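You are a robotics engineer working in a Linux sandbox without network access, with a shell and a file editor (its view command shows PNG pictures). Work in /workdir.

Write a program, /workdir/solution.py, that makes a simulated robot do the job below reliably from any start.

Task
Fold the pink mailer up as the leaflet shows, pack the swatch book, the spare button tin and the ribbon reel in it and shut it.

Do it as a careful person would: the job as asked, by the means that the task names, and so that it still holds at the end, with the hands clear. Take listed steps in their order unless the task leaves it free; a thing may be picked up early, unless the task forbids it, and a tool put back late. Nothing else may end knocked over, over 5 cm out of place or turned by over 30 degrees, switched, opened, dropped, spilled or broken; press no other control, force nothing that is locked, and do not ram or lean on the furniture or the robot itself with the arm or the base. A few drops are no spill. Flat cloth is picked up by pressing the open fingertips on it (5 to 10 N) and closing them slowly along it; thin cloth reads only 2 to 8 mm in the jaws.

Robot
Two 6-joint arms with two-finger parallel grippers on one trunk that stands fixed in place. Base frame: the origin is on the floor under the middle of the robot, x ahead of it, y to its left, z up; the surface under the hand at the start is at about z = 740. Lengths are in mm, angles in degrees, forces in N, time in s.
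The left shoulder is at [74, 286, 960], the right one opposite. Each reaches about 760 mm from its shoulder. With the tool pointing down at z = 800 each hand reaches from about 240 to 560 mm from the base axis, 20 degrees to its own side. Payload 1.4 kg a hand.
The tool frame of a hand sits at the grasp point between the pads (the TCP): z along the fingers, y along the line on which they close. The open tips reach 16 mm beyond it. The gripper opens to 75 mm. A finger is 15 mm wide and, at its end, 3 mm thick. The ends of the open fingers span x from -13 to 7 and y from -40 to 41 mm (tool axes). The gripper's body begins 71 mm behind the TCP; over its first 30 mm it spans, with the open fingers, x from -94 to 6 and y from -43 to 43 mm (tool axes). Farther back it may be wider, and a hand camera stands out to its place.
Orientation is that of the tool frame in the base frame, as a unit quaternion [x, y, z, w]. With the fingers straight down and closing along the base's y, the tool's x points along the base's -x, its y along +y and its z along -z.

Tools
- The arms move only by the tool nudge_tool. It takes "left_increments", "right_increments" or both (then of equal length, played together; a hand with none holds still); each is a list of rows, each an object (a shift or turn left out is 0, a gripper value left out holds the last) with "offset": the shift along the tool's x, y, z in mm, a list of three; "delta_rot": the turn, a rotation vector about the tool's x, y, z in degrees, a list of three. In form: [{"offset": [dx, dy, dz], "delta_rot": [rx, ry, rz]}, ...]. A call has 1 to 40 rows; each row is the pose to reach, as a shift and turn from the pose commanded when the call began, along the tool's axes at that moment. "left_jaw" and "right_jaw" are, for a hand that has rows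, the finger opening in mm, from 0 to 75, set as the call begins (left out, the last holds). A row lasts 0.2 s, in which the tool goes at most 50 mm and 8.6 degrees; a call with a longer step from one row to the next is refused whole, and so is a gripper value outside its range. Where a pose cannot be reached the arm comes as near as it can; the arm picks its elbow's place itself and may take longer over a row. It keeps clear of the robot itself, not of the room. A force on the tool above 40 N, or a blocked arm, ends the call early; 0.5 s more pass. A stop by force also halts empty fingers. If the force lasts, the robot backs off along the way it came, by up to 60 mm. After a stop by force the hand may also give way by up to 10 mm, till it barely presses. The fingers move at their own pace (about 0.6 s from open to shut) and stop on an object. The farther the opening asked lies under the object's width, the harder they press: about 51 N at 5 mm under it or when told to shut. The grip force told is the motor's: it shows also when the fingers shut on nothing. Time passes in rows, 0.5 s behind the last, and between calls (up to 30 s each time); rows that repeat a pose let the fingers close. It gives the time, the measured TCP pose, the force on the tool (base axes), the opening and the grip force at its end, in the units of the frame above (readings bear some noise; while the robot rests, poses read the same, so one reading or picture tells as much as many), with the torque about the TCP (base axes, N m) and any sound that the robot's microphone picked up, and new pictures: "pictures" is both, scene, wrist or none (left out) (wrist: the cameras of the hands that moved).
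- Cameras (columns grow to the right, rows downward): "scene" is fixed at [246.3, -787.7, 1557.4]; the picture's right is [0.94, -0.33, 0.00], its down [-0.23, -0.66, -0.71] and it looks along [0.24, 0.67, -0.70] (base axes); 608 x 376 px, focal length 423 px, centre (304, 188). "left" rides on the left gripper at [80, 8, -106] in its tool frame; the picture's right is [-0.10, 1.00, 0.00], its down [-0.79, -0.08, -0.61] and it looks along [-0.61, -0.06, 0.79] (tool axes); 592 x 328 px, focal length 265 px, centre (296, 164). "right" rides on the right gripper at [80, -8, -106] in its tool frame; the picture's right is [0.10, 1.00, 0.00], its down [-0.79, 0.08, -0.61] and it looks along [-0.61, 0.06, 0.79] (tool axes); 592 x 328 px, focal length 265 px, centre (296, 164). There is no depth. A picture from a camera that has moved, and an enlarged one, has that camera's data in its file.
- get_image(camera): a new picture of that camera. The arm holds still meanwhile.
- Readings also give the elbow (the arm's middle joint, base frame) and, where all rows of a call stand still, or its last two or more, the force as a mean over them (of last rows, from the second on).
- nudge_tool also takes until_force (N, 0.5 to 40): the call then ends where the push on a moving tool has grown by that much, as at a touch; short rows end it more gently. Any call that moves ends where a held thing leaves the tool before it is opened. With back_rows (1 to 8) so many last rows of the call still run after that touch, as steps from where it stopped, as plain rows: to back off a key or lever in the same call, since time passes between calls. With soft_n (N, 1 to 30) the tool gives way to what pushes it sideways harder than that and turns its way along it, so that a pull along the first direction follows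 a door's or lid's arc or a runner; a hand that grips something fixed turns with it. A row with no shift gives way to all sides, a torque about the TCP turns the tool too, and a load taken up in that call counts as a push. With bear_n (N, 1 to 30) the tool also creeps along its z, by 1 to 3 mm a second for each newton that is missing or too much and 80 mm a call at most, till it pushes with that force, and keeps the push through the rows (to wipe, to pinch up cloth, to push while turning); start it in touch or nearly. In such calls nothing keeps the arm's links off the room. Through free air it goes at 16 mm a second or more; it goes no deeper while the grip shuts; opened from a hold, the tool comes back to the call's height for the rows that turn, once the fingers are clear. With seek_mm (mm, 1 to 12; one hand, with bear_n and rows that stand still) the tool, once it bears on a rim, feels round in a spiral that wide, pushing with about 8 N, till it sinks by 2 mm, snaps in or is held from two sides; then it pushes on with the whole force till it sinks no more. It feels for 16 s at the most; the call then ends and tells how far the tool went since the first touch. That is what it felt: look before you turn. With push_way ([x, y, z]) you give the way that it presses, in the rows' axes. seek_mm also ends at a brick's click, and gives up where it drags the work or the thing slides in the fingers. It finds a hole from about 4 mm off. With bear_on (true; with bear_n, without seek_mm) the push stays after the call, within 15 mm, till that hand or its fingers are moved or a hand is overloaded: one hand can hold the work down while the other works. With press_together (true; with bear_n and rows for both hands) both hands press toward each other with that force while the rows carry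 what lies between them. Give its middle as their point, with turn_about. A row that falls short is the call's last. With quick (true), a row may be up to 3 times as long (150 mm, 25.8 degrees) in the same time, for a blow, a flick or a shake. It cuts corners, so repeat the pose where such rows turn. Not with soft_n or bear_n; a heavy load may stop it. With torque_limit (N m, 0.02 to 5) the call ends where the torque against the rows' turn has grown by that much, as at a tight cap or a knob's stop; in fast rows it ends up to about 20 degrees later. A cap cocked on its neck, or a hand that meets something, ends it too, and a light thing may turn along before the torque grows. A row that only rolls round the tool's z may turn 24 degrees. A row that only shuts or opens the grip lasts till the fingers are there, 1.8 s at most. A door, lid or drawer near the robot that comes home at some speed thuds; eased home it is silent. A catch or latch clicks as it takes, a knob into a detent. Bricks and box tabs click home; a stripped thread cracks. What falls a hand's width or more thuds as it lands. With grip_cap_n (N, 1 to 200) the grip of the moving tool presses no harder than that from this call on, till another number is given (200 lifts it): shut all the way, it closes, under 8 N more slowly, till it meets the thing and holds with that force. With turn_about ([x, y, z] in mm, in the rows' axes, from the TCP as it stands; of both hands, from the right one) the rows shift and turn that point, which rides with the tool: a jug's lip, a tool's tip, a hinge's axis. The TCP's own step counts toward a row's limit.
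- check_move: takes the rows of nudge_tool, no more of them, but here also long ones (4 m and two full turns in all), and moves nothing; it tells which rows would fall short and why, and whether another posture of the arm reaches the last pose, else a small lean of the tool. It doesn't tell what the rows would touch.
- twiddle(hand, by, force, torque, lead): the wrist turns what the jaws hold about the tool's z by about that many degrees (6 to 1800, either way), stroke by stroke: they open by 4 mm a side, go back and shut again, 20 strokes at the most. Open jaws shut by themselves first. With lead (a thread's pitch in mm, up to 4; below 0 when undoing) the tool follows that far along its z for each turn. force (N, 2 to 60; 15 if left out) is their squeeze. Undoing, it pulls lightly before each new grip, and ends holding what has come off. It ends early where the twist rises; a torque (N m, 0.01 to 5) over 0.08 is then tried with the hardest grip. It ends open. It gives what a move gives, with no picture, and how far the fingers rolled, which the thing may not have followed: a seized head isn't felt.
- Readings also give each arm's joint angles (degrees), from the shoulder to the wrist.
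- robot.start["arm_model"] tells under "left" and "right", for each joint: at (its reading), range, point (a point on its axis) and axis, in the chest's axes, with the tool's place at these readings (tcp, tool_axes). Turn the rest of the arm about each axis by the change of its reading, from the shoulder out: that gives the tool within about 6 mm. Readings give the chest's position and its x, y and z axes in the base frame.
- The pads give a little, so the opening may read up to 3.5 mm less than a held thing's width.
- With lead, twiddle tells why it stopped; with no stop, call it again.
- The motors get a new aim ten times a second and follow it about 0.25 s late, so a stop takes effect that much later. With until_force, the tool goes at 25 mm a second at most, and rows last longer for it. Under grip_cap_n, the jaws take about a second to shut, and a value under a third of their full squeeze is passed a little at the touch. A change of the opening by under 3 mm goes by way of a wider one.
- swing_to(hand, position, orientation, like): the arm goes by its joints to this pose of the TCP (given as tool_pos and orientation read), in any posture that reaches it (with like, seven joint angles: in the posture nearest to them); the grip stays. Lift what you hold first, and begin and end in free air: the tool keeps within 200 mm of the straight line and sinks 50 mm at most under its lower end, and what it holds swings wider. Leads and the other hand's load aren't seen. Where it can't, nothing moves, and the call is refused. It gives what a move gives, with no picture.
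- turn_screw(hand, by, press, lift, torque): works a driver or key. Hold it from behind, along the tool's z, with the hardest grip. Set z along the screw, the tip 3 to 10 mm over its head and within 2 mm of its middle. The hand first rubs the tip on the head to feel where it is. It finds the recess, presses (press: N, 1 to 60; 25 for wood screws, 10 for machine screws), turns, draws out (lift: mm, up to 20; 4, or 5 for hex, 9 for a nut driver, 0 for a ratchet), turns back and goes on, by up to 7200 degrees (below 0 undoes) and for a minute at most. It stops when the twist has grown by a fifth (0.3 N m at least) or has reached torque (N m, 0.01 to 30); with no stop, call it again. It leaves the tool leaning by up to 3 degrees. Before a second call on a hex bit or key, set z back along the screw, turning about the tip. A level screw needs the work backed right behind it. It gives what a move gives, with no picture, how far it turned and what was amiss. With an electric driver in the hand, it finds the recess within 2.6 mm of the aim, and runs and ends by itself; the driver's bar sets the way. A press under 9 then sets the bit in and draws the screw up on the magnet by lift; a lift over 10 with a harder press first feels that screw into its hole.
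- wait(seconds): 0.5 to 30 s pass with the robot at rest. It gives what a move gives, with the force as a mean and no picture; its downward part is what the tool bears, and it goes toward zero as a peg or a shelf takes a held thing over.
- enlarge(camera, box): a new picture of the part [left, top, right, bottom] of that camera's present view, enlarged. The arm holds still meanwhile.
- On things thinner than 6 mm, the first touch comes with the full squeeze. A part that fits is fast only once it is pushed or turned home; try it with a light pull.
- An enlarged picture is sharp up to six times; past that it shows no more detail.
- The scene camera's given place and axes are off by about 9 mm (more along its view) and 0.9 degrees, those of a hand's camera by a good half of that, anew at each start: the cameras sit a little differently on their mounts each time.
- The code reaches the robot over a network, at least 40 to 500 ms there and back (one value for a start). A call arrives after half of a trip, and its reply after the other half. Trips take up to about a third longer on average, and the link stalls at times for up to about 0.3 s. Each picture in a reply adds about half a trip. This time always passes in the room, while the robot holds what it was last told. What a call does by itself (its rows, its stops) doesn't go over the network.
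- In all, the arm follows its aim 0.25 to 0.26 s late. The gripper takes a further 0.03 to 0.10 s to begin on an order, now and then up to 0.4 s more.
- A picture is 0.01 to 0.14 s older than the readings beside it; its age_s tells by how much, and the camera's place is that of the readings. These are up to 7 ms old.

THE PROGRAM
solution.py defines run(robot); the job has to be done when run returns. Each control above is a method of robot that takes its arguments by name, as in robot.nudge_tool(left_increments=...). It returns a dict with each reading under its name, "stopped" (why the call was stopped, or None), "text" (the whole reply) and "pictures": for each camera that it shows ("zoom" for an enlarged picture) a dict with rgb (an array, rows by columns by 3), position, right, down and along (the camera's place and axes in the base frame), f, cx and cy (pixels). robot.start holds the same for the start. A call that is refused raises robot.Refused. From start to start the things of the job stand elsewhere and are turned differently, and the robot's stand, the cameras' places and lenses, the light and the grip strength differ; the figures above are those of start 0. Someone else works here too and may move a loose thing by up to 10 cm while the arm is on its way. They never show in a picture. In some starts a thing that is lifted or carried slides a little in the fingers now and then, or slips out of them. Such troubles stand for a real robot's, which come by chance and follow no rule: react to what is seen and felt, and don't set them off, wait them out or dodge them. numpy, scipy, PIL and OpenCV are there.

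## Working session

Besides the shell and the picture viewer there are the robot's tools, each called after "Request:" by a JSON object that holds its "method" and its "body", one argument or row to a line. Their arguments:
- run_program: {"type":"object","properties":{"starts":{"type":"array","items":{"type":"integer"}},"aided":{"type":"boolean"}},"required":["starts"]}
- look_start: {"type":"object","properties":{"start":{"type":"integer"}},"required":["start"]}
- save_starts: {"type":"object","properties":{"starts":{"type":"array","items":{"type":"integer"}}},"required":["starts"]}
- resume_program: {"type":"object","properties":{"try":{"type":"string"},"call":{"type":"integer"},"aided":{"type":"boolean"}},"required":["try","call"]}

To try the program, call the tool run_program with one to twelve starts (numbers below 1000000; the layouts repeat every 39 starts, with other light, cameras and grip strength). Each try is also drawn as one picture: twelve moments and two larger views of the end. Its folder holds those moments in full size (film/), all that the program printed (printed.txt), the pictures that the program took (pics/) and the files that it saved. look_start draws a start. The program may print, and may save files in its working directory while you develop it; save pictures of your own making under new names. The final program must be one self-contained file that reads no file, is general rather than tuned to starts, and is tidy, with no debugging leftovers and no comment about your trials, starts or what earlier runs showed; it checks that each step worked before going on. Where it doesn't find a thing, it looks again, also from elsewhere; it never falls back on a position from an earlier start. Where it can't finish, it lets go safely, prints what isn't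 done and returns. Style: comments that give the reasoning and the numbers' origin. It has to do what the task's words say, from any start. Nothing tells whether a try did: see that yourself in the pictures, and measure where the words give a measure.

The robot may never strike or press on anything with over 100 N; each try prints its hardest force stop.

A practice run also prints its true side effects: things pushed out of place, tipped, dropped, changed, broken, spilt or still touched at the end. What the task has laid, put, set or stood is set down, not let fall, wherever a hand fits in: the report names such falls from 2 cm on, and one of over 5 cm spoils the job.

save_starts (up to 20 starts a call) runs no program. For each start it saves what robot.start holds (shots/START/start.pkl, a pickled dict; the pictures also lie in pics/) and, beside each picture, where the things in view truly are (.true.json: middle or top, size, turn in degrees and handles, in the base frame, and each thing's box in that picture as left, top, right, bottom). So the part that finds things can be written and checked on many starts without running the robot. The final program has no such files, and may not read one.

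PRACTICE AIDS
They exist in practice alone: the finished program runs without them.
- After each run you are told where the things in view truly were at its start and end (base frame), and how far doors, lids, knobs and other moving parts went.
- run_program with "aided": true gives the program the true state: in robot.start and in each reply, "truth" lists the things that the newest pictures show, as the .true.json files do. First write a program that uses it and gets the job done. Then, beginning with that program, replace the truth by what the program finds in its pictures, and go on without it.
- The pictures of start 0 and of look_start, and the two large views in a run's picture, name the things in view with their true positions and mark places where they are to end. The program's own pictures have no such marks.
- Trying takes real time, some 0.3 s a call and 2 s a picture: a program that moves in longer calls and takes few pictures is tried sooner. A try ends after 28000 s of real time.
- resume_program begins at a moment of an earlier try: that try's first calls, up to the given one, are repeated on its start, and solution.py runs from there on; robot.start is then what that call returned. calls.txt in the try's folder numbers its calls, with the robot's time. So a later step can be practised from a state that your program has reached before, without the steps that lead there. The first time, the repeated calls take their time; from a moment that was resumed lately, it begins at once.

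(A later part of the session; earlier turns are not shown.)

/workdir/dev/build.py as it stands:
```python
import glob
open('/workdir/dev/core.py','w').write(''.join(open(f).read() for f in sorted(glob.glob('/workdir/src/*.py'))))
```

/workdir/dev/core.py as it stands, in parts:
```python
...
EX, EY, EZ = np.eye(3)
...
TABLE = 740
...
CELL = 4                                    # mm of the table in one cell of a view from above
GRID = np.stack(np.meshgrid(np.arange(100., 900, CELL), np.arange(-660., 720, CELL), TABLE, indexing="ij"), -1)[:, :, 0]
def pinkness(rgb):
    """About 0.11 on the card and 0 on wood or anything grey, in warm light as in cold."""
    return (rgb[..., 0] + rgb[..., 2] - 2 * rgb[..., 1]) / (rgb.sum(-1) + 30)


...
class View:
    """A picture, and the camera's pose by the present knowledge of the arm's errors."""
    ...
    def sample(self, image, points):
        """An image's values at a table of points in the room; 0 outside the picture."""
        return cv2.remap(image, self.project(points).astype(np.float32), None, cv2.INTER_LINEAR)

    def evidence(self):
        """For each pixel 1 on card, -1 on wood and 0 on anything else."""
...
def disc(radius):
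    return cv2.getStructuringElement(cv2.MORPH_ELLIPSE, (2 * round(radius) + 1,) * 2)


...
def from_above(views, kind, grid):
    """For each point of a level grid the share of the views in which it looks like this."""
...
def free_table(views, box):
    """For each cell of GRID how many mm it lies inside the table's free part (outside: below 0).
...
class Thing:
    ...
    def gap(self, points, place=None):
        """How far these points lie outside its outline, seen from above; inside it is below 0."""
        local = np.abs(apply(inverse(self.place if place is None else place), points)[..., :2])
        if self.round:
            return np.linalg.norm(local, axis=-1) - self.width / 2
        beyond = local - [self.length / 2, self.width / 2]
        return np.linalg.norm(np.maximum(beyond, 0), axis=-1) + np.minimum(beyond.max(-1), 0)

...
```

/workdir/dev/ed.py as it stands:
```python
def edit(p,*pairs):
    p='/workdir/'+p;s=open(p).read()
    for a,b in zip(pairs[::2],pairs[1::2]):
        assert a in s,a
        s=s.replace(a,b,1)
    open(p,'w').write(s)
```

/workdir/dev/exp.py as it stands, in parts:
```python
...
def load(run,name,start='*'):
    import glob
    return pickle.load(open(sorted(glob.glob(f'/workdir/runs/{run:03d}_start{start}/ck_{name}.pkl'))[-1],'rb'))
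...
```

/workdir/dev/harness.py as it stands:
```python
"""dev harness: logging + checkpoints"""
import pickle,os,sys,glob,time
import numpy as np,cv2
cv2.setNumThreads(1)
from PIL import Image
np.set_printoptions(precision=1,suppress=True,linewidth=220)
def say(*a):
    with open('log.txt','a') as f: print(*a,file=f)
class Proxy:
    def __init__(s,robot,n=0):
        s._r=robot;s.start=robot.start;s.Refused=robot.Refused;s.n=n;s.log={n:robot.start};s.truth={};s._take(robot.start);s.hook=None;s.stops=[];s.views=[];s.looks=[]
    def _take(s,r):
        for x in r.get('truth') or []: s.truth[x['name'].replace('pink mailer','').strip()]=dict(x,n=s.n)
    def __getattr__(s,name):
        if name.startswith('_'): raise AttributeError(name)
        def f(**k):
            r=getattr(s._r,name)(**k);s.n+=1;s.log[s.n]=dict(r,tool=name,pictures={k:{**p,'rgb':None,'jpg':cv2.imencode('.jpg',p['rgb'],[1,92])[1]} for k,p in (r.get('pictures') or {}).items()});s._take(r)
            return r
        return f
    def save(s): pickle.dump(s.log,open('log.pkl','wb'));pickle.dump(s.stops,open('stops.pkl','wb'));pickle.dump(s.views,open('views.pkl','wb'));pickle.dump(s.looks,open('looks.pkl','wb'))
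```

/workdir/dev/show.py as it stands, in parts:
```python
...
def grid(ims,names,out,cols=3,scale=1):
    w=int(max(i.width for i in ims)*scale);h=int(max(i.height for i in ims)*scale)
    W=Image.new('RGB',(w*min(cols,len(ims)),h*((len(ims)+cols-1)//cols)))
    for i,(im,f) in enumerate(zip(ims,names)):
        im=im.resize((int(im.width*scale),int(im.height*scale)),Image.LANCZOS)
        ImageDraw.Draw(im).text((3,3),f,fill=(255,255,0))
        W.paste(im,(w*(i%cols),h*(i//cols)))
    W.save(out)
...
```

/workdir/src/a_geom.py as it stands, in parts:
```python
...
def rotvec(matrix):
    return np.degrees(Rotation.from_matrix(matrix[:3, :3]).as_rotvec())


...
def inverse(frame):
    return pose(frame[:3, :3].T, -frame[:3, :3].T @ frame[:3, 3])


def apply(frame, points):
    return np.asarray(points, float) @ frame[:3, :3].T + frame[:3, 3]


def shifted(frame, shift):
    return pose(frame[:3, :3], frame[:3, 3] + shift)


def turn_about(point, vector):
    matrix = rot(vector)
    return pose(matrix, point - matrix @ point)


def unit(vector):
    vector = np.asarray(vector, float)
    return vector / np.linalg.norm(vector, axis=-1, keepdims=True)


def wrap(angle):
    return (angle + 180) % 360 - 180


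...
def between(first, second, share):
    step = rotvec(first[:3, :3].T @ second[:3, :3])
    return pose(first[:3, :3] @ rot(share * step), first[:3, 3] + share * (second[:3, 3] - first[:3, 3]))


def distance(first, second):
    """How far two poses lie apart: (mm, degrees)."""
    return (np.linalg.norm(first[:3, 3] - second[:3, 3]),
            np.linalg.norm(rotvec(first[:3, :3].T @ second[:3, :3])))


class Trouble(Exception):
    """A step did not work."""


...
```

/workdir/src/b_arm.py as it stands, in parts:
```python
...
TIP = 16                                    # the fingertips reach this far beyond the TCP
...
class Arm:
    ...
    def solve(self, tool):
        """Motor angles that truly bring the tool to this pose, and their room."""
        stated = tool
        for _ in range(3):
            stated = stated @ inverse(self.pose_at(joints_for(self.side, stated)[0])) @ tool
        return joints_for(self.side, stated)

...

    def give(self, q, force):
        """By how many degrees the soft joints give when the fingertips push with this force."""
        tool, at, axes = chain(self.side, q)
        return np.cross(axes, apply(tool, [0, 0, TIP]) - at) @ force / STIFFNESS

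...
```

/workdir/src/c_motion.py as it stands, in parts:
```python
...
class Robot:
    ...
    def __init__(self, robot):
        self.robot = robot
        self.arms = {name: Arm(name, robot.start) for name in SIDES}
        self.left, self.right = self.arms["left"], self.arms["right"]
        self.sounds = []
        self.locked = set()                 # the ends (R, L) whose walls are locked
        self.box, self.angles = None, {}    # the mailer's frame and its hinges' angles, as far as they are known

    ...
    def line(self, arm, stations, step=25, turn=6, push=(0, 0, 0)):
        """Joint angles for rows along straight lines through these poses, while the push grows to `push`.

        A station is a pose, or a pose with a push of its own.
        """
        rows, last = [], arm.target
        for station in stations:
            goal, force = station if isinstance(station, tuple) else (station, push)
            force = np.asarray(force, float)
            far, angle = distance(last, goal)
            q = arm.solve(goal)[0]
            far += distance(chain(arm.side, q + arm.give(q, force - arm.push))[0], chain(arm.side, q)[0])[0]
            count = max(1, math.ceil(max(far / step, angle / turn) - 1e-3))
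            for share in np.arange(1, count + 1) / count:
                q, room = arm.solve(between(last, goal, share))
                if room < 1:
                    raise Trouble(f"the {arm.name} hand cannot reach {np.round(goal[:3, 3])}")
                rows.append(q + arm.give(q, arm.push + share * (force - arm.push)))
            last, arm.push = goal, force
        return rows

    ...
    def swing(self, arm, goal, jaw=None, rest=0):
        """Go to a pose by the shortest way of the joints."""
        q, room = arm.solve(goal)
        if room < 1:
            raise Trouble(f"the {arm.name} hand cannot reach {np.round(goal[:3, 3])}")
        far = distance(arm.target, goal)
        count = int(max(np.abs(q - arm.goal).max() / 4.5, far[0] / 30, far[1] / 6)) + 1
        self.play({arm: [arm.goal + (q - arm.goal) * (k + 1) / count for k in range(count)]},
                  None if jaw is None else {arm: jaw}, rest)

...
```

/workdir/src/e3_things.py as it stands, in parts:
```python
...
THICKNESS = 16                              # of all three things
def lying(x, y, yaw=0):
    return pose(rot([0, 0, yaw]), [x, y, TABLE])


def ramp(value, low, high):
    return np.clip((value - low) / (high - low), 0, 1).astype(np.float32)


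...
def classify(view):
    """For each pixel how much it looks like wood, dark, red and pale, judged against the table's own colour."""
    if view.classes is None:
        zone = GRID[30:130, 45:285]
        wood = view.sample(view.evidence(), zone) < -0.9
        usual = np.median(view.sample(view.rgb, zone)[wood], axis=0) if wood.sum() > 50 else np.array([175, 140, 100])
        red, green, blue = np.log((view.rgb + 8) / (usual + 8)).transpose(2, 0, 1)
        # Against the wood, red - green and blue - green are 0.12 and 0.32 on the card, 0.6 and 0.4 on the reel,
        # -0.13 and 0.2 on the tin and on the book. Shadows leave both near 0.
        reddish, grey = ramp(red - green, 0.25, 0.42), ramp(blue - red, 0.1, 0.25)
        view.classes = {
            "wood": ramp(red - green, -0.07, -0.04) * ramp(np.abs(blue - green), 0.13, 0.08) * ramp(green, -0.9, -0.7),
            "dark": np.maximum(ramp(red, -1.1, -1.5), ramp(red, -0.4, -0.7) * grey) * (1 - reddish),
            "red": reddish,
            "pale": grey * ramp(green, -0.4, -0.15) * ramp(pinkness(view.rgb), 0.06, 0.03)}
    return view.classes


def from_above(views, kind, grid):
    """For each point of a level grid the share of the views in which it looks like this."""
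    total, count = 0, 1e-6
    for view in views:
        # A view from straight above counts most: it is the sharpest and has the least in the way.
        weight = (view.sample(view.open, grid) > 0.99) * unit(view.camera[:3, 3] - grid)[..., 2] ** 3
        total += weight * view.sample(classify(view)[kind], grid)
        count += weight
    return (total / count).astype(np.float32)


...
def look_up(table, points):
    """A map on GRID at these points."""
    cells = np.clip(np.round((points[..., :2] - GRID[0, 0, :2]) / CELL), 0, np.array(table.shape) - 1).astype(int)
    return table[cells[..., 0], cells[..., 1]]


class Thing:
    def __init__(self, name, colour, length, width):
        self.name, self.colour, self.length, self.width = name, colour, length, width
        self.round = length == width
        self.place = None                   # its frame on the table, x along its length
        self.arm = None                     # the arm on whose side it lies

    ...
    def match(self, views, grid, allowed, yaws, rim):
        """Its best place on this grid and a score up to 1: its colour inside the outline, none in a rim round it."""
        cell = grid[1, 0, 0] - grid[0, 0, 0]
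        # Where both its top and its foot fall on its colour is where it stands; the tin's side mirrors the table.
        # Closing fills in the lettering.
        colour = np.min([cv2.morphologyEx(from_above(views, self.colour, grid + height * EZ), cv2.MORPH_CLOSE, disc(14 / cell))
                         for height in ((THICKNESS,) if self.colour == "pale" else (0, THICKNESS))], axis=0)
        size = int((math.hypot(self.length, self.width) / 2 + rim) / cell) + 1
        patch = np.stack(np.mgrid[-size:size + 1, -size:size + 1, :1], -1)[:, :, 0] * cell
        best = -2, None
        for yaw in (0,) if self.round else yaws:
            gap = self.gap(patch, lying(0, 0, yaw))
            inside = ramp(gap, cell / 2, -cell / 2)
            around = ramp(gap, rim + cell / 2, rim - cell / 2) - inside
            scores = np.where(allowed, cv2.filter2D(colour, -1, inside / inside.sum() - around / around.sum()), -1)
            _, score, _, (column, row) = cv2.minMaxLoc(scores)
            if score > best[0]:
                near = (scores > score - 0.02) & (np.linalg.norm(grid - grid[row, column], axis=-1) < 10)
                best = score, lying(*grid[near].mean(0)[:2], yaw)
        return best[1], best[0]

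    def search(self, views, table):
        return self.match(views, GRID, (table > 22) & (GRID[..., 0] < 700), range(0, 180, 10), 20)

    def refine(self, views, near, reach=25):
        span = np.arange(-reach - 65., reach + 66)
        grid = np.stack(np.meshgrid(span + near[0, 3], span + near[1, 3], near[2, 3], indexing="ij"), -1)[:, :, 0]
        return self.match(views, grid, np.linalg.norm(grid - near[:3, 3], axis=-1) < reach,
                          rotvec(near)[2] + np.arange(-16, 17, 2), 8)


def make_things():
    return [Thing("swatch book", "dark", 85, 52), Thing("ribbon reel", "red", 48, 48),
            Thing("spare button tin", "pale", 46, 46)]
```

View /workdir/dev/a.png

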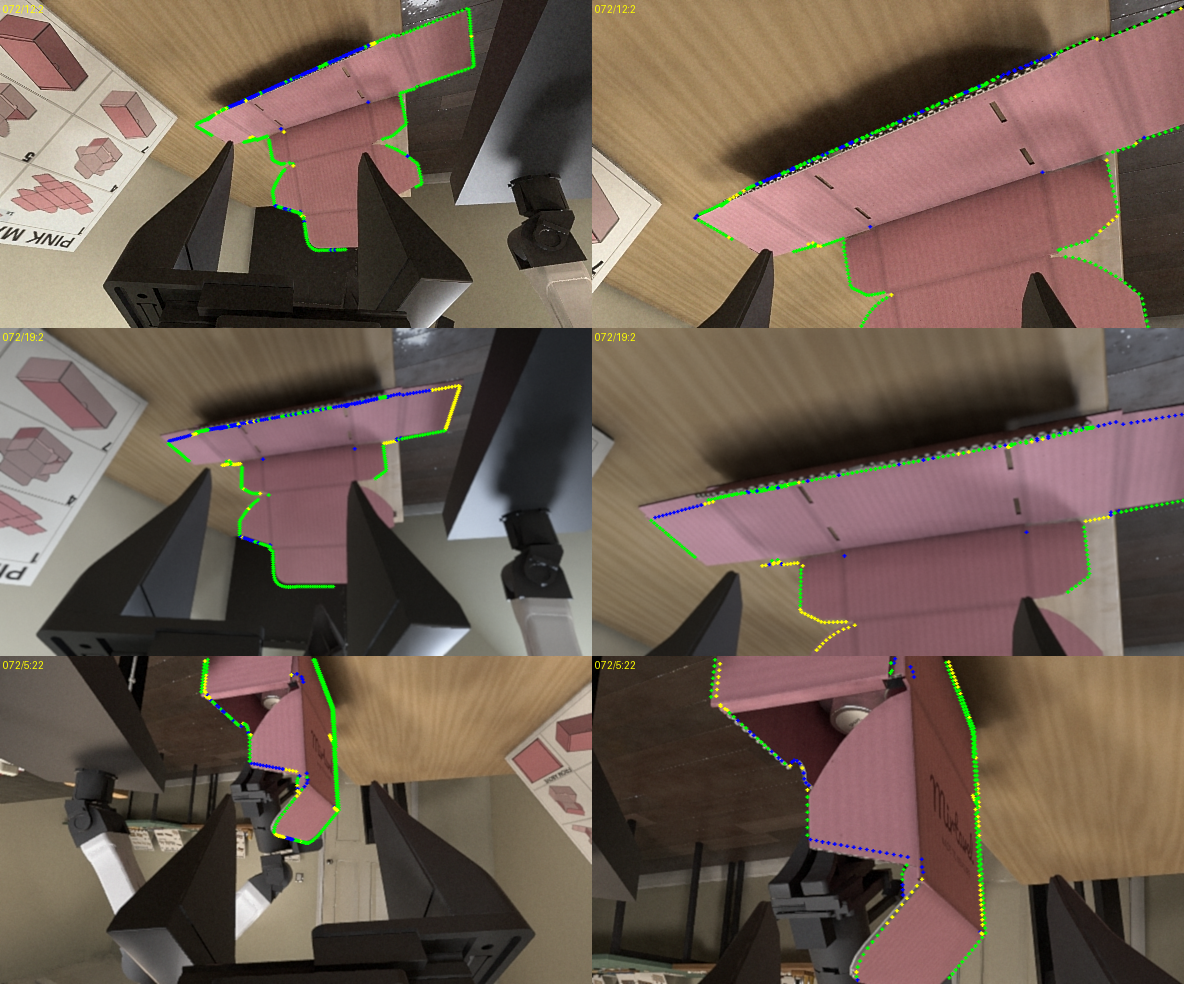

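```bash
cd /workdir; cp -r src bak/src_0630; cat dev/ed.py
cd dev; python3 - <<'E'
from ed import edit
edit('src/b_arm.py','''    def give(self, q, force):''','''    def within_reach(self, tool):
        """Motor angles for this pose, or if the joints end before it, for one turned a little about the fingertips."""
        q, room = self.solve(tool)
        if room > 1:
            return q
        tip = apply(tool, [0, 0, TIP])
        for angle in range(2, 25, 2):
            turned = max((turn_about(tip, angle * axis) @ tool for axis in ALL_ROUND), key=self.room)
            if self.room(turned) > 1:
                return self.solve(turned)[0]
        raise Trouble(f"the {self.name} hand cannot reach {np.round(tip)}")

    def give(self, q, force):''')
edit('src/a_geom.py','''class Trouble(''','''ALL_ROUND = unit([way for way in np.mgrid[-1:2, -1:2, -1:2].reshape(3, -1).T if way.any()])


class Trouble(''')
edit('src/c_motion.py','''                q, room = arm.solve(between(last, goal, share))
                if room < 1:
                    raise Trouble(f"the {arm.name} hand cannot reach {np.round(goal[:3, 3])}")
''','''                q = arm.within_reach(between(last, goal, share))
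''','''        q, room = arm.solve(goal)
        if room < 1:
            raise Trouble(f"the {arm.name} hand cannot reach {np.round(goal[:3, 3])}")
        far = distance(arm.target, goal)
''','''        q, far = arm.within_reach(goal), distance(arm.target, goal)
''')
edit('src/e3_things.py','''            "dark": np.maximum(ramp(red, -1.1, -1.5), ramp(red, -0.4, -0.7) * grey) * (1 - reddish),
            "red": reddish,
            "pale": grey * ramp(green, -0.4, -0.15) * ramp(pinkness(view.rgb), 0.06, 0.03)}''','''            # The book's cover is black, but where it mirrors the lamp it is grey to white.
            "dark": np.maximum(ramp(red, -1.1, -1.5), grey * np.maximum(ramp(red, -0.4, -0.7), plain)) * (1 - reddish),
            "red": reddish,
            "pale": grey * plain * ramp(green, -0.4, -0.15)}''',
'''        view.classes = {
''','''        plain = ramp(pinkness(view.rgb), 0.06, 0.03)
        view.classes = {
''',
'''    def __init__(self, name, colour, length, width):
        self.name, self.colour, self.length, self.width = name, colour, length, width
''','''    def __init__(self, name, colour, length, width, table):
        self.name, self.colour, self.length, self.width, self.table = name, colour, length, width, table
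''','''        size = int((math.hypot''','''        colour *= look_up(self.table, grid) > -CELL     # the floor beyond the table's edge is as dark as the book
        size = int((math.hypot''',
'''    def search(self, views, table):
        return self.match(views, GRID, (table > 22) &''','''    def search(self, views):
        return self.match(views, GRID, (self.table > 15) &''',
'''def make_things():
    return [Thing("swatch book", "dark", 85, 52), Thing("ribbon reel", "red", 48, 48),
            Thing("spare button tin", "pale", 46, 46)]''','''def make_things(table):
    return [Thing("swatch book", "dark", 85, 52, table), Thing("ribbon reel", "red", 48, 48, table),
            Thing("spare button tin", "pale", 46, 46, table)]''')
E
python3 build.py
cat > t7.py <<'E'
# offline test of Thing.refine on all close pictures
import pickle,glob,re,sys
from exp import *
import multiprocessing as mp
def one(d):
    out=[]
    try: n0,B,_=pickle.load(open(d+'/ck_start.pkl','rb'))
    except Exception: return out
    L=pickle.load(open(d+'/log.pkl','rb'));T=make_things(B.table);G=B.G
    for n,name,q,way,op,box,ang in pickle.load(open(d+'/views.pkl','rb')):
        arm=B.arms[name];arm.q,arm.way,arm.opening=q,way,op;tip=arm.tip
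        if tip[2]>TABLE+85 or n<40: continue
        tr={x['name']:x for x in L[n].get('truth') or []}
        for t in T:
            if t.name in tr and np.hypot(*(tip[:2]-tr[t.name]['centre'][:2]))<35:
                P=G@lying(*tr[t.name]['centre'][:2],tr[t.name]['yaw']);p=dict(L[n]['pictures'][name]);p['rgb']=cv2.imdecode(p['jpg'],1)
                place,sc=t.refine([View(p,arm)],shifted(P,[4,-3,0]))
                out.append((d[8:],n,t.name[-4:],round(tip[2]-TABLE),apply(inverse(P),place[:3,3])[:2],0 if t.round else round(wrap(2*rotvec(inverse(P)@place)[2])/2),round(sc,2)))
    return out
if __name__=='__main__':
    with mp.Pool(2) as p: R=sum(p.map(one,sorted(sum((glob.glob('../runs/'+a) for a in sys.argv[1:]),[])),1),[])
    for r in R:
        if r[6]<.7 or np.hypot(*r[4])>4 or abs(r[5])>3: print(*r)
    for k in ('book','reel',' tin'):
        E=np.array([[*r[4],r[6]] for r in R if r[2]==k]);print(k,len(E),E.mean(0).round(2).tolist(),E.std(0).round(2).tolist())
E
time python3 t7.py '072_*' '068_*'
```

```text
def edit(p,*pairs):
    p='/workdir/'+p;s=open(p).read()
    for a,b in zip(pairs[::2],pairs[1::2]):
        assert a in s,a
        s=s.replace(a,b,1)
    open(p,'w').write(s)
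068_start11 92 reel 73 [4.4 2.9] 0 0.81
068_start11 94 reel 28 [5.1 3.1] 0 0.8
068_start16 106 reel 26 [-4.1  0.6] 0 0.79
068_start2 94 reel 28 [ 2.7 -3.3] 0 0.79
068_start25 102  tin 26 [3.5 2.5] 0 0.81
068_start3 98 reel 72 [-5.5  3.5] 0 0.79
068_start3 100 reel 27 [-5.3  4. ] 0 0.78
068_start32 92 reel 74 [ 1.8 -3.6] 0 0.86
068_start32 94 reel 27 [ 2.2 -4.4] 0 0.84
068_start36 80 reel 72 [-4.4 -0.1] 0 0.77
068_start36 82 reel 27 [-4.3  0.5] 0 0.77
068_start7 92 reel 74 [-1.7  4.9] 0 0.8
068_start7 94 reel 27 [-0.9  6. ] 0 0.79
068_start9 82 reel 27 [-2.1 -4.1] 0 0.78
072_start1 92  tin 75 [-3.8  3. ] 0 0.95
072_start1 94  tin 29 [-3.6  2.3] 0 0.95
072_start1 104 reel 75 [6.9 0. ] 0 0.77
072_start1 106 reel 28 [ 6.4 -0.5] 0 0.76
072_start1 415 book 75 [-2.6 -4.4] 0 0.56
072_start1 417 book 28 [-2.9 -4. ] 0 0.54
072_start1 431 reel 76 [ 5.4 -2.2] 0 0.83
072_start1 433 reel 29 [ 7.  -3.4] 0 0.84
072_start12 92 reel 73 [ 4.7 -0.2] 0 0.81
072_start12 94 reel 27 [4.5 0.1] 0 0.84
072_start12 409 book 73 [0.1 3. ] -2 0.64
072_start12 421 book 73 [-0.4  2.2] -2 0.63
072_start12 433 book 74 [0.1 2.3] -2 0.64
072_start12 445 book 73 [3.4 6.3] -8 0.44
072_start12 457 book 72 [0.1 3. ] -2 0.61
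072_start12 469 book 73 [0.8 2.9] -2 0.64
072_start12 481 book 73 [2.8 5.7] -6 0.43
072_start12 493 book 74 [3.2 6.3] -8 0.44
072_start14 104 reel 70 [-8.8  5.3] 0 0.85
072_start14 106 reel 28 [-10.    5.6] 0 0.85
072_start17 92 reel 72 [-4.1 -0.3] 0 0.84
072_start17 94 reel 26 [-4.4  0.6] 0 0.83
072_start17 430 reel 30 [-4.1  2.7] 0 0.88
072_start19 92 reel 72 [-0.6  5.1] 0 0.79
072_start19 94 reel 29 [-0.8  5.2] 0 0.79
072_start21 80 book 74 [ 0.3 -0.1] 0 0.68
072_start21 82 book 29 [ 0.5 -0. ] 0 0.66
072_start21 94 reel 27 [0.1 4.1] 0 0.75
072_start21 398 book 75 [11.7 -1.5] -2 0.56
072_start21 400 book 27 [-1.4 -1. ] 0 0.52
072_start21 406 book 75 [21.  -0.5] -2 0.49
072_start21 412 book 74 [21. -1.] -2 0.5
072_start21 418 book 76 [21. -1.] 0 0.56
072_start21 424 book 75 [21. -1.] 0 0.57
072_start21 426 book 29 [19.5 -2.4] -6 0.58
072_start21 432 book 74 [21. -1.] 0 0.5
072_start21 438 book 74 [21.  -1.5] -2 0.53
072_start21 444 book 75 [21.  -0.5] 0 0.56
072_start28 441 book 75 [ 5.1 -3. ] 0 0.86
072_start28 457 reel 76 [-5.2 -3.3] 0 0.87
072_start28 459 reel 30 [-7. -3.] 0 0.89
072_start32 92 reel 74 [ 1.8 -3.8] 0 0.86
072_start32 94 reel 27 [ 1.7 -4.5] 0 0.85
072_start32 425 reel 73 [ 3.5 -4.1] 0 0.9
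072_start32 427 reel 29 [ 2.  -6.7] 0 0.93
072_start32 441  tin 74 [3.3 3.7] 0 0.88
072_start32 443  tin 28 [4.4 3.8] 0 0.75
072_start35 92 reel 73 [ 1.3 -4.7] 0 0.79
072_start35 94 reel 28 [ 1.4 -4.5] 0 0.79
072_start38 106 reel 27 [ 0.2 -4.3] 0 0.77
072_start38 471 reel 76 [-1.6 -5.7] 0 0.87
072_start38 481 reel 74 [-1.5 -5. ] 0 0.86
072_start38 491 reel 75 [-1.4 -5.7] 0 0.86
072_start38 493 reel 30 [-3.6 -7. ] 0 0.9
072_start5 92 reel 80 [-2.3 -4.4] 0 0.76
072_start5 94 reel 30 [-3.8 -5.4] 0 0.89
072_start5 414 reel 75 [ 2.6 -3.8] 0 0.85
072_start5 416 reel 30 [ 2.5 -4.7] 0 0.88
072_start8 92 reel 75 [-3.7 -2.7] 0 0.83
072_start8 94 reel 29 [-4.  -1.9] 0 0.82
072_start8 449 reel 75 [-6.3  1.6] 0 0.89
072_start8 451 reel 29 [-7.8  3. ] 0 0.91
072_start8 465  tin 75 [2.8 3.2] 0 0.92
072_start8 467  tin 28 [3.7 2.1] 0 0.92
book 76 [2.39, -0.13, 0.81] [6.68, 2.03, 0.16]
reel 63 [-0.95, -0.75, 0.82] [3.81, 3.58, 0.04]
 tin 60 [0.02, 0.86, 0.91] [2.1, 1.93, 0.05]
real	0m7.131s
user	0m12.763s
sys	0m0.549s
```

```bash
cd /workdir/dev; cat > t8.py <<'E'
import pickle,sys
from exp import *
rows=[]
for x in sys.argv[1:]:
    s,n=x.split(':');n=int(n);d='../runs/'+s.replace('/','_start')
    n0,B,_=pickle.load(open(d+'/ck_start.pkl','rb'));L=pickle.load(open(d+'/log.pkl','rb'));T=make_things(B.table)[0]
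    _,name,q,way,op,box,ang=[v for v in pickle.load(open(d+'/views.pkl','rb')) if v[0]==n][0]
    arm=B.arms[name];arm.q,arm.way,arm.opening=q,way,op;tr={x['name']:x for x in L[n]['truth']}[T.name]
    P=B.G@lying(*tr['centre'][:2],tr['yaw']);p=dict(L[n]['pictures'][name]);p['rgb']=cv2.imdecode(p['jpg'],1);V=View(p,arm)
    span=np.arange(-90.,91);grid=np.stack(np.meshgrid(span+P[0,3],span+P[1,3],740,indexing='ij'),-1)[:,:,0]
    g3=lambda a:np.dstack([a*255]*3)
    ims=[V.sample(V.rgb,grid+16*EZ),g3(from_above([V],'dark',grid+16*EZ)),g3(from_above([V],'dark',grid)),g3(from_above([V],'wood',grid+16*EZ)),g3((look_up(B.table,grid)>-4)*1.)]
    for im in ims: im[np.abs(T.gap(grid,P))<.6]=(0,255,0)
    rows.append(np.hstack(ims))
cv2.imwrite('a.png',np.vstack(rows)[...,::-1].astype('u1'))
E
python3 t8.py 072/21:398 072/21:400 072/21:82 072/12:409 072/1:417
```

```text
(no output)
```

View /workdir/dev/a.png

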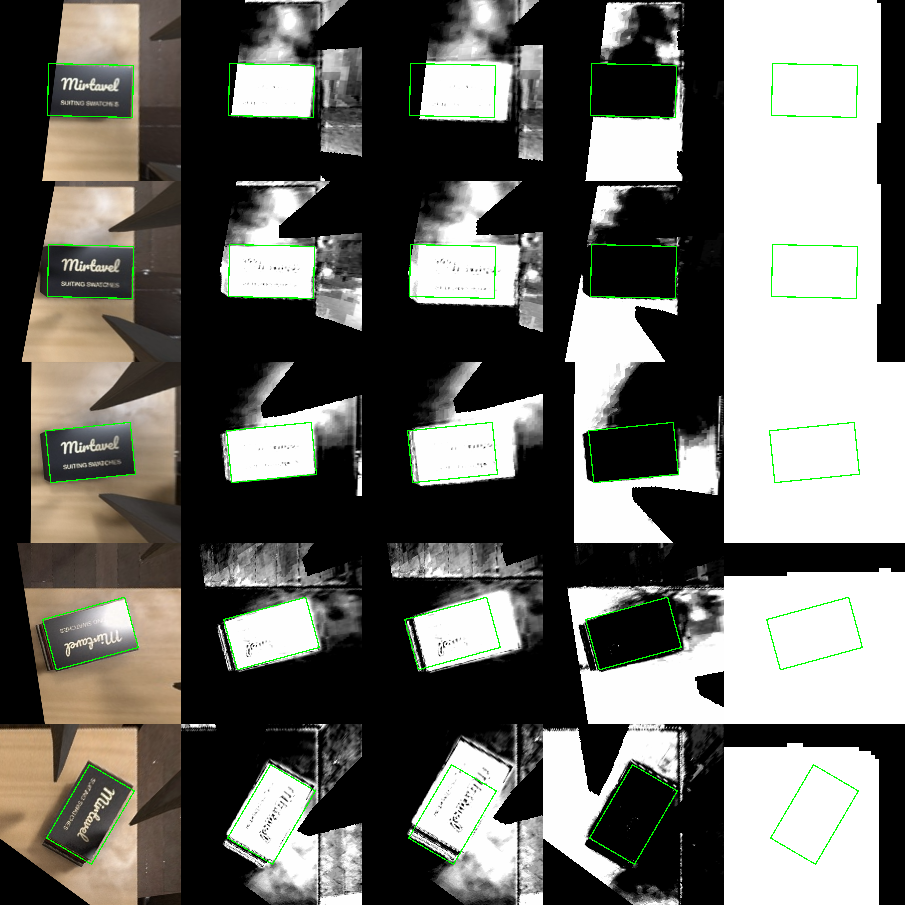

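```bash
cd /workdir/dev; cat > t9.py <<'E'
import pickle,sys
from exp import *
def views_of(d):
    n0,B,_=pickle.load(open(d+'/ck_start.pkl','rb'));L=pickle.load(open(d+'/log.pkl','rb'));V=[];box=None
    for n,name,q,way,op,bx,ang in pickle.load(open(d+'/views.pkl','rb')):
        if n>(76 if n0>76 else n0): break
        arm=B.arms[name];arm.q,arm.way,arm.opening=q,way,op;p=dict(L[n]['pictures'][name]);p['rgb']=cv2.imdecode(p['jpg'],1);V.append(View(p,arm))
    return B,V,L
if __name__=='__main__':
  ims=[]
  for s in sys.argv[1:]:
    B,V,L=views_of('../runs/'+s.replace('/','_start'))
    w=[(v.sample(v.open,GRID)>.99)*unit(v.camera[:3,3]-GRID)[...,2]**3 for v in V]
    im=(sum(a[...,None]*v.sample(v.rgb,GRID) for a,v in zip(w,V))/(sum(w)[...,None]+1e-6)).astype('u1')
    T=free_table(V,B.box);wood=from_above(V,'wood',GRID)
    im=np.hstack([im,np.dstack([wood*255]*3).astype('u1')]);e=np.hstack([(T>0)&(T<5)]*2);im[e]=(0,255,0)
    im=np.ascontiguousarray(im[::-1,::-1]);cv2.putText(im,s+f' {B.left.wall:.0f}',(5,14),0,.5,(255,255,0));ims.append(im[:,:])
  ims+=[ims[0]*0]*(len(ims)%2)
  cv2.imwrite('a.png',np.vstack([np.hstack(ims[i:i+2]) for i in range(0,len(ims),2)])[...,::-1])
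E
python3 t9.py 072/1 072/21 072/12 072/28 072/32 072/8 072/35 072/38 072/5 072/17
```

```text
(no output)
```

View /workdir/dev/a.png

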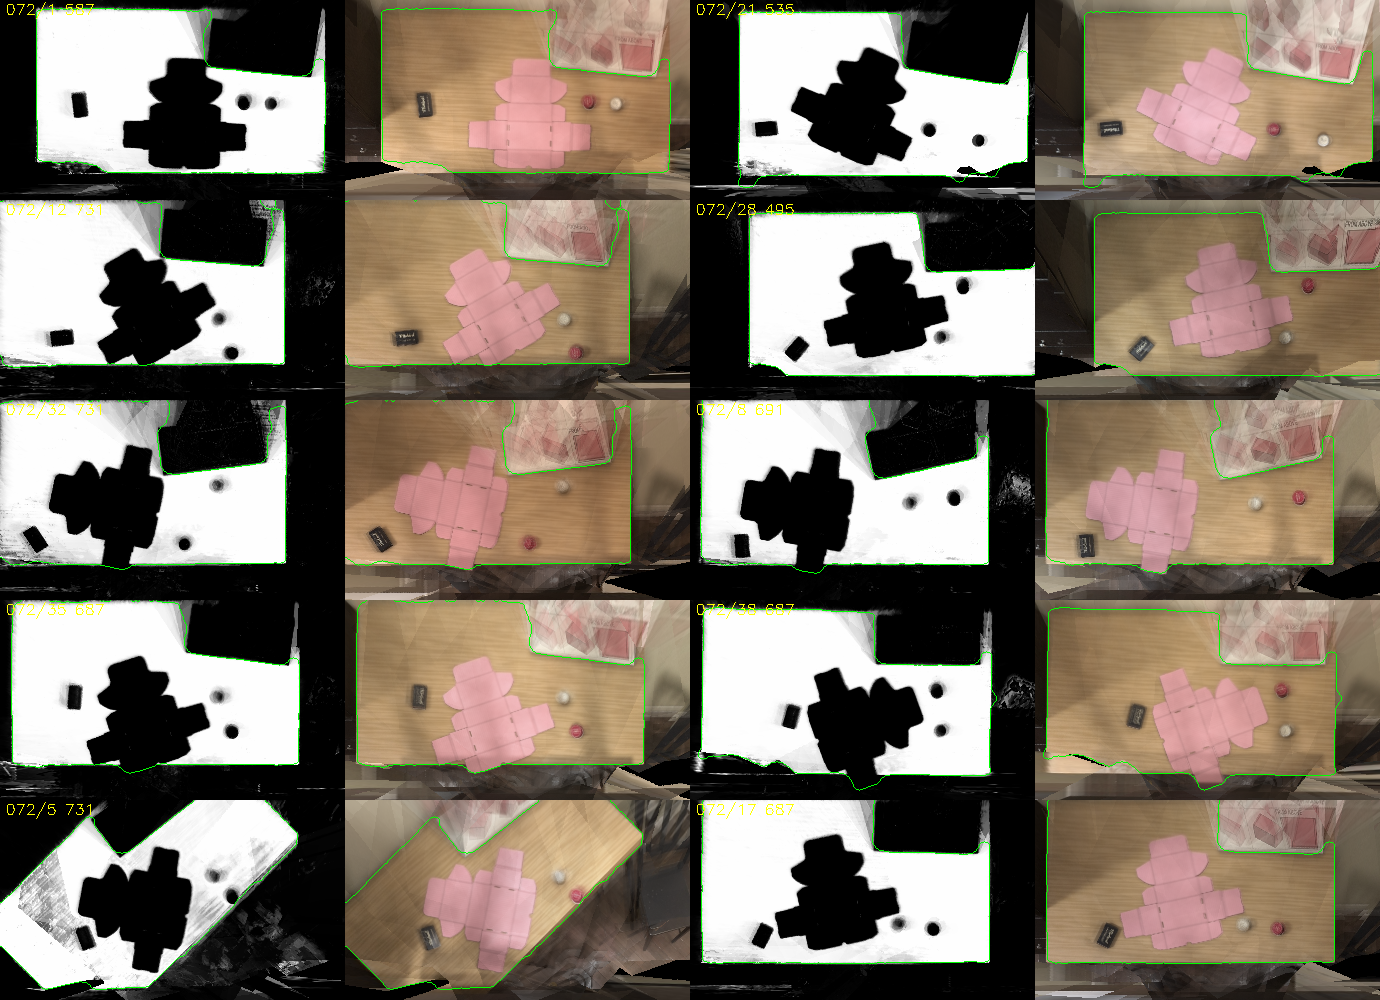

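```bash
cd /workdir/dev; cat > t10.py <<'E'
import pickle,glob,sys
from exp import *
for d in sorted(glob.glob('../runs/072_*')+glob.glob('../runs/068_*')):
    try: n0,B,_=pickle.load(open(d+'/ck_start.pkl','rb'))
    except Exception: continue
    L=pickle.load(open(d+'/log.pkl','rb'));t=make_things(B.table)[0];k=0
    for n,name,q,way,op,box,ang in pickle.load(open(d+'/views.pkl','rb')):
        arm=B.arms[name];arm.q,arm.way,arm.opening=q,way,op;tip=arm.tip
        if tip[2]>TABLE+85 or tip[2]<TABLE+50 or n<40: continue
        tr={x['name']:x for x in L[n].get('truth') or []}
        if t.name in tr and np.hypot(*(tip[:2]-tr[t.name]['centre'][:2]))<35 and k<2:
            P=B.G@lying(*tr[t.name]['centre'][:2],tr[t.name]['yaw']);p=dict(L[n]['pictures'][name]);p['rgb']=cv2.imdecode(p['jpg'],1);V=View(p,arm);k+=1
            zone=GRID[30:130,45:285];wood=V.sample(V.evidence(),zone)<-.9;usual=np.median(V.sample(V.rgb,zone)[wood],0)
            span=np.arange(-90.,91);grid=np.stack(np.meshgrid(span+P[0,3],span+P[1,3],756,indexing='ij'),-1)[:,:,0]
            c=cv2.blur(V.sample(V.rgb,grid),(3,3));ok=cv2.erode(V.sample(V.open,grid),disc(3))>.99;g=t.gap(grid,P);lg=np.log((c+8)/(usual+8));br=lg[...,2]-lg[...,0]
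            a=ok&(g<-4)&(lg[...,0]>-.55);b=ok&(g>20)&(look_up(B.table,grid)>35)&(pinkness(c)<.05)&(lg[...,0]>-.55)
            f=lambda x,q:np.percentile(x,q).round(2).tolist() if len(x) else None
            print(d[8:],n,usual,'book bright %.2f'%(a.sum()/(ok&(g<-4)).sum()),f(br[a],[20,50,80]),'wood',f(br[b],[50,90,99]),'wood min red',f(lg[...,0][ok&(g>20)&(look_up(B.table,grid)>35)],[1]))
E
python3 t10.py
```

```text
068_start11 80 [157.4 127.3  89.8] book bright 0.20 [0.3, 0.33, 0.36] wood [0.01, 0.05, 0.08] wood min red [-0.2]
068_start16 80 [163.2 124.   84.5] book bright 0.18 [0.27, 0.31, 0.34] wood [0.01, 0.07, 0.12] wood min red [-0.3]
068_start18 92 [169.2 135.9  96.3] book bright 0.15 [0.25, 0.29, 0.32] wood [-0.01, 0.03, 0.07] wood min red [-0.59]
068_start2 80 [178.  145.1 105.7] book bright 0.16 [0.28, 0.31, 0.33] wood [0.01, 0.04, 0.06] wood min red [-0.25]
068_start22 92 [192.7 158.6 120.1] book bright 0.17 [0.33, 0.36, 0.39] wood [0.0, 0.03, 0.04] wood min red [-0.14]
068_start25 80 [160.  131.9  98.3] book bright 0.19 [0.29, 0.31, 0.34] wood [0.01, 0.04, 0.08] wood min red [-0.19]
068_start25 88 [155.5 127.4  94.8] book bright 0.20 [0.28, 0.31, 0.34] wood [0.02, 0.06, 0.08] wood min red [-0.22]
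068_start26 92 [143.6 114.8  83.8] book bright 0.18 [0.29, 0.31, 0.35] wood [0.0, 0.04, 0.06] wood min red [-0.3]
068_start26 100 [145.5 116.3  84.9] book bright 0.18 [0.29, 0.32, 0.35] wood [0.02, 0.05, 0.08] wood min red [-0.22]
068_start3 86 [169.6 137.  108. ] book bright 0.21 [0.26, 0.29, 0.32] wood [-0.01, 0.02, 0.05] wood min red [-0.26]
068_start36 92 [156.6 124.9  89.1] book bright 0.19 [0.28, 0.32, 0.34] wood [0.0, 0.04, 0.09] wood min red [-0.29]
068_start9 92 [137.  114.1  87.9] book bright 0.20 [0.28, 0.31, 0.33] wood [0.0, 0.05, 0.07] wood min red [-0.49]
072_start1 80 [184.3 147.9 104.5] book bright 0.20 [0.34, 0.36, 0.38] wood [0.02, 0.06, 0.08] wood min red [-0.6]
072_start1 415 [235.3 191.  141.3] book bright 0.23 [0.36, 0.41, 0.44] wood [0.03, 0.15, 0.28] wood min red [-0.05]
072_start12 80 [189.3 154.  110. ] book bright 0.14 [0.27, 0.31, 0.35] wood [-0.01, 0.04, 0.09] wood min red [-0.31]
072_start12 409 [164.3 136.  103.3] book bright 0.78 [0.38, 0.42, 0.44] wood [-0.02, 0.13, 0.16] wood min red [-0.08]
072_start14 80 [153.  138.3 106.9] book bright 0.19 [0.28, 0.3, 0.33] wood [0.02, 0.1, 0.15] wood min red [-0.18]
072_start17 80 [151.  124.3  91.6] book bright 0.17 [0.29, 0.31, 0.34] wood [0.01, 0.04, 0.07] wood min red [-0.22]
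072_start17 412 [162.7 134.2  99.4] book bright 0.20 [0.28, 0.31, 0.33] wood [0.01, 0.03, 0.05] wood min red [-0.18]
072_start19 80 [165.4 139.5 107.8] book bright 0.16 [0.28, 0.3, 0.33] wood [0.01, 0.04, 0.06] wood min red [-0.24]
072_start21 80 [171.5 146.7 113.5] book bright 0.22 [0.32, 0.35, 0.38] wood [0.07, 0.2, 0.25] wood min red [-0.5]
072_start21 398 [202.6 174.3 137.5] book bright 0.23 [0.31, 0.33, 0.37] wood [0.03, 0.21, 0.27] wood min red [-0.58]
072_start28 92 [161.1 139.1 102.4] book bright 0.22 [0.3, 0.33, 0.35] wood [0.02, 0.05, 0.06] wood min red [-0.12]
072_start28 441 [157.  135.  100.3] book bright 0.23 [0.3, 0.31, 0.33] wood [0.02, 0.05, 0.07] wood min red [-0.05]
072_start32 409 [165.1 126.6  88.1] book bright 0.18 [0.34, 0.37, 0.4] wood [0.03, 0.06, 0.09] wood min red [-0.32]
072_start35 80 [162.7 131.8  94.8] book bright 0.19 [0.3, 0.32, 0.34] wood [0.0, 0.04, 0.06] wood min red [-0.39]
072_start38 80 [163.7 134.7  96.8] book bright 0.21 [0.27, 0.3, 0.33] wood [-0.01, 0.03, 0.06] wood min red [-0.21]
072_start38 455 [171.3 140.5 100.3] book bright 0.21 [0.28, 0.31, 0.33] wood [0.01, 0.03, 0.05] wood min red [-0.22]
072_start5 80 [124.7 100.5  73.1] book bright 0.26 [0.3, 0.33, 0.35] wood [-0.01, 0.06, 0.08] wood min red [-0.61]
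072_start5 398 [144.4 117.8  84.2] book bright 0.17 [0.26, 0.3, 0.32] wood [-0.01, 0.01, 0.03] wood min red [-0.61]
072_start8 80 [160.  136.9 105.1] book bright 0.19 [0.28, 0.3, 0.32] wood [-0.01, 0.03, 0.05] wood min red [-0.21]
072_start8 433 [171.5 146.2 110.5] book bright 0.18 [0.29, 0.32, 0.34] wood [0.0, 0.03, 0.05] wood min red [-0.2]
```

```bash
cd /workdir/dev; python3 - <<'E'
from ed import edit
edit('src/e3_things.py','''        plain = ramp(pinkness(view.rgb), 0.06, 0.03)
''','''        plain = ramp(pinkness(view.rgb), 0.06, 0.03)
''','''            # The book's cover is black, but where it mirrors the lamp it is grey to white.
            "dark": np.maximum(ramp(red, -1.1, -1.5), grey * np.maximum(ramp(red, -0.4, -0.7), plain)) * (1 - reddish),
            "red": reddish,
            "pale": grey * plain * ramp(green, -0.4, -0.15)}''','''            # Where they mirror the lamp, the black book turns white (blue - red 0.4) and the wood pale (up to 0.25).
            "dark": np.max([ramp(red, -1.1, -1.5), grey * ramp(red, -0.4, -0.7), plain * ramp(blue - red, 0.25, 0.33)],
                           axis=0) * (1 - reddish),
            "red": reddish,
            "pale": plain * ramp(blue - red, 0.15, 0.27) * ramp(green, -0.4, -0.15)}''',
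'''        colour *= look_up(self.table, grid) > -CELL     # the floor beyond the table's edge is as dark as the book
''','''''',
'''def from_above(views, kind, grid):
    """For each point of a level grid the share of the views in which it looks like this."""
''','''def from_above(views, kind, grid, table=None):
    """For each point of a level grid the share of the views in which it looks like this.

    Given the table's map, only what stands against the table counts: the floor beyond it is as dark as the book.
    """
''','''        weight = (view.sample(view.open, grid) > 0.99) * unit(view.camera[:3, 3] - grid)[..., 2] ** 3
''','''        rays = unit(view.camera[:3, 3] - grid)
        weight = (view.sample(view.open, grid) > 0.99) * rays[..., 2] ** 3
        if table is not None:
            weight *= look_up(table, grid - rays * (grid[..., 2:] - TABLE) / rays[..., 2:]) > 0
''','''        colour = np.min([cv2.morphologyEx(from_above(views, self.colour, grid + height * EZ), cv2.MORPH_CLOSE, disc(14 / cell))
                         for height in ((THICKNESS,) if self.colour == "pale" else (0, THICKNESS))], axis=0)
''','''        levels = [from_above(views, self.colour, grid + height * EZ, self.table)
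                  for height in ((THICKNESS,) if self.colour == "pale" else (0, THICKNESS))]
        colour = np.min([cv2.morphologyEx(level, cv2.MORPH_CLOSE, disc(14 / cell)) for level in levels], axis=0)
''')
E
python3 build.py;python3 t7.py '072_*' '068_*' | grep -v "reel [0-9]* \[.*0.[789]"
cat > t11.py <<'E'
from t9 import *
import multiprocessing as mp,glob
def one(d):
    try: B,V,L=views_of(d)
    except Exception as e: return ''
    V=V[:36];tr={}
    for n in range(0,76):
        for x in L.get(n,{}).get('truth') or []: tr.setdefault(x['name'],x)
    out=d[8:]
    for t in make_things(B.table):
        P=apply(B.G,tr[t.name]['centre']);p,s=t.search(V);out+=f' | {s:.2f} {np.hypot(*(p[:2,3]-P[:2])):.0f}'
        W=V[:6] if P[1]>0 else V[6:12];o=[]
        for k in range(1,7):
            p,s=t.search(W[:k])
            if s>.55: break
        out+=f' ({k} {s:.2f} {np.hypot(*(p[:2,3]-P[:2])):.0f})'
    return out
with mp.Pool(2) as p: print('\n'.join(p.map(one,sorted(glob.glob('../runs/072_*')+glob.glob('../runs/068_*')),1)))
E
python3 t11.py
```

```text
068_start25 102  tin 26 [3.5 2.5] 0 0.8
072_start1 92  tin 75 [-3.8  3. ] 0 0.94
072_start1 94  tin 29 [-3.6  2.3] 0 0.94
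072_start21 398 book 75 [ 6.8 -0.5] 0 0.81
072_start21 406 book 75 [16.5 -0.6] 2 0.47
072_start21 412 book 74 [16.5 -0.6] 2 0.54
072_start21 418 book 76 [12.6 -0.9] 0 0.52
072_start21 424 book 75 [16.9 -0.7] 2 0.63
072_start21 426 book 29 [10.4 -0.5] 0 0.75
072_start21 432 book 74 [16.5 -0.6] 2 0.5
072_start21 438 book 74 [14.  -1.7] 2 0.51
072_start21 444 book 75 [15.3 -0.7] 0 0.57
072_start28 441 book 75 [ 4.  -2.9] 0 0.85
072_start32 441  tin 74 [3.3 4.1] 0 0.92
072_start32 443  tin 28 [4.2 3.3] 0 0.9
072_start8 465  tin 75 [2.8 3.2] 0 0.91
072_start8 467  tin 28 [3.7 2.1] 0 0.91
book 76 [1.62, -0.21, 0.87] [4.89, 1.42, 0.12]
 tin 60 [0.0, 0.91, 0.92] [2.05, 1.9, 0.04]
068_start11 | 0.70 1 (1 0.70 5) | 0.68 4 (1 0.78 6) | 0.87 4 (1 0.93 4)
068_start16 | 0.83 4 (3 0.83 4) | 0.59 1 (2 0.69 1) | 0.85 2 (1 0.86 4)
068_start18 | 0.86 2 (1 0.88 2) | 0.70 4 (3 0.72 4) | 0.86 3 (5 0.70 5)
068_start2 | 0.76 1 (4 0.81 1) | 0.61 5 (1 0.61 5) | 0.85 4 (1 0.55 22)
068_start22 | 0.84 2 (1 0.88 2) | 0.66 4 (1 0.71 6) | 0.85 3 (1 0.89 4)
068_start25 | 0.80 2 (1 0.68 16) | 0.56 2 (1 0.61 5) | 0.85 2 (1 0.91 5)
068_start26 | 0.80 2 (1 0.86 2) | 0.53 5 (1 0.66 5) | 0.87 4 (3 0.80 4)
068_start3 | 0.88 3 (1 0.81 5) | 0.62 5 (1 0.69 6) | 0.85 3 (2 0.89 3)
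068_start32 | 0.78 2 (3 0.84 2) | 0.66 3 (6 0.74 7) | 0.81 5 (1 0.83 4)
068_start36 | 0.60 2 (1 0.70 0) | 0.61 3 (1 0.70 7) | 0.86 2 (2 0.88 2)
068_start7 | 0.77 3 (3 0.82 3) | 0.63 5 (1 0.58 5) | 0.88 3 (1 0.72 3)
068_start9 | 0.78 2 (1 0.82 2) | 0.65 3 (1 0.71 7) | 0.87 3 (1 0.89 3)
072_start1 | 0.80 2 (1 0.89 2) | 0.51 4 (1 0.58 6) | 0.87 4 (1 0.89 4)
072_start12 | 0.81 4 (3 0.80 4) | 0.66 4 (1 0.74 6) | 0.86 4 (1 0.87 4)
072_start14 | 0.84 3 (1 0.76 5) | 0.67 3 (2 0.76 4) | 0.88 3 (1 0.93 3)
072_start17 | 0.81 3 (3 0.83 3) | 0.67 4 (1 0.74 6) | 0.86 2 (1 0.79 2)
072_start19 | 0.79 1 (4 0.84 1) | 0.59 7 (1 0.70 6) | 0.86 3 (1 0.91 4)
072_start21 | 0.79 3 (3 0.78 3) | 0.59 4 (1 0.56 7) | 0.87 3 (3 0.83 3)
072_start28 | 0.85 2 (1 0.86 3) | 0.74 4 (1 0.79 3) | 0.85 2 (1 0.92 2)
072_start32 | 0.78 2 (3 0.84 2) | 0.66 2 (6 0.76 7) | 0.80 5 (1 0.85 5)
072_start35 | 0.65 2 (1 0.84 2) | 0.59 5 (1 0.59 5) | 0.88 2 (1 0.90 2)
072_start38 | 0.72 1 (1 0.83 2) | 0.57 4 (2 0.69 6) | 0.86 4 (1 0.91 4)
072_start5 | 0.78 1 (1 0.56 11) | 0.60 4 (1 0.67 5) | 0.82 4 (1 0.88 3)
072_start8 | 0.75 1 (3 0.70 2) | 0.66 6 (1 0.76 7) | 0.84 5 (1 0.85 5)
```

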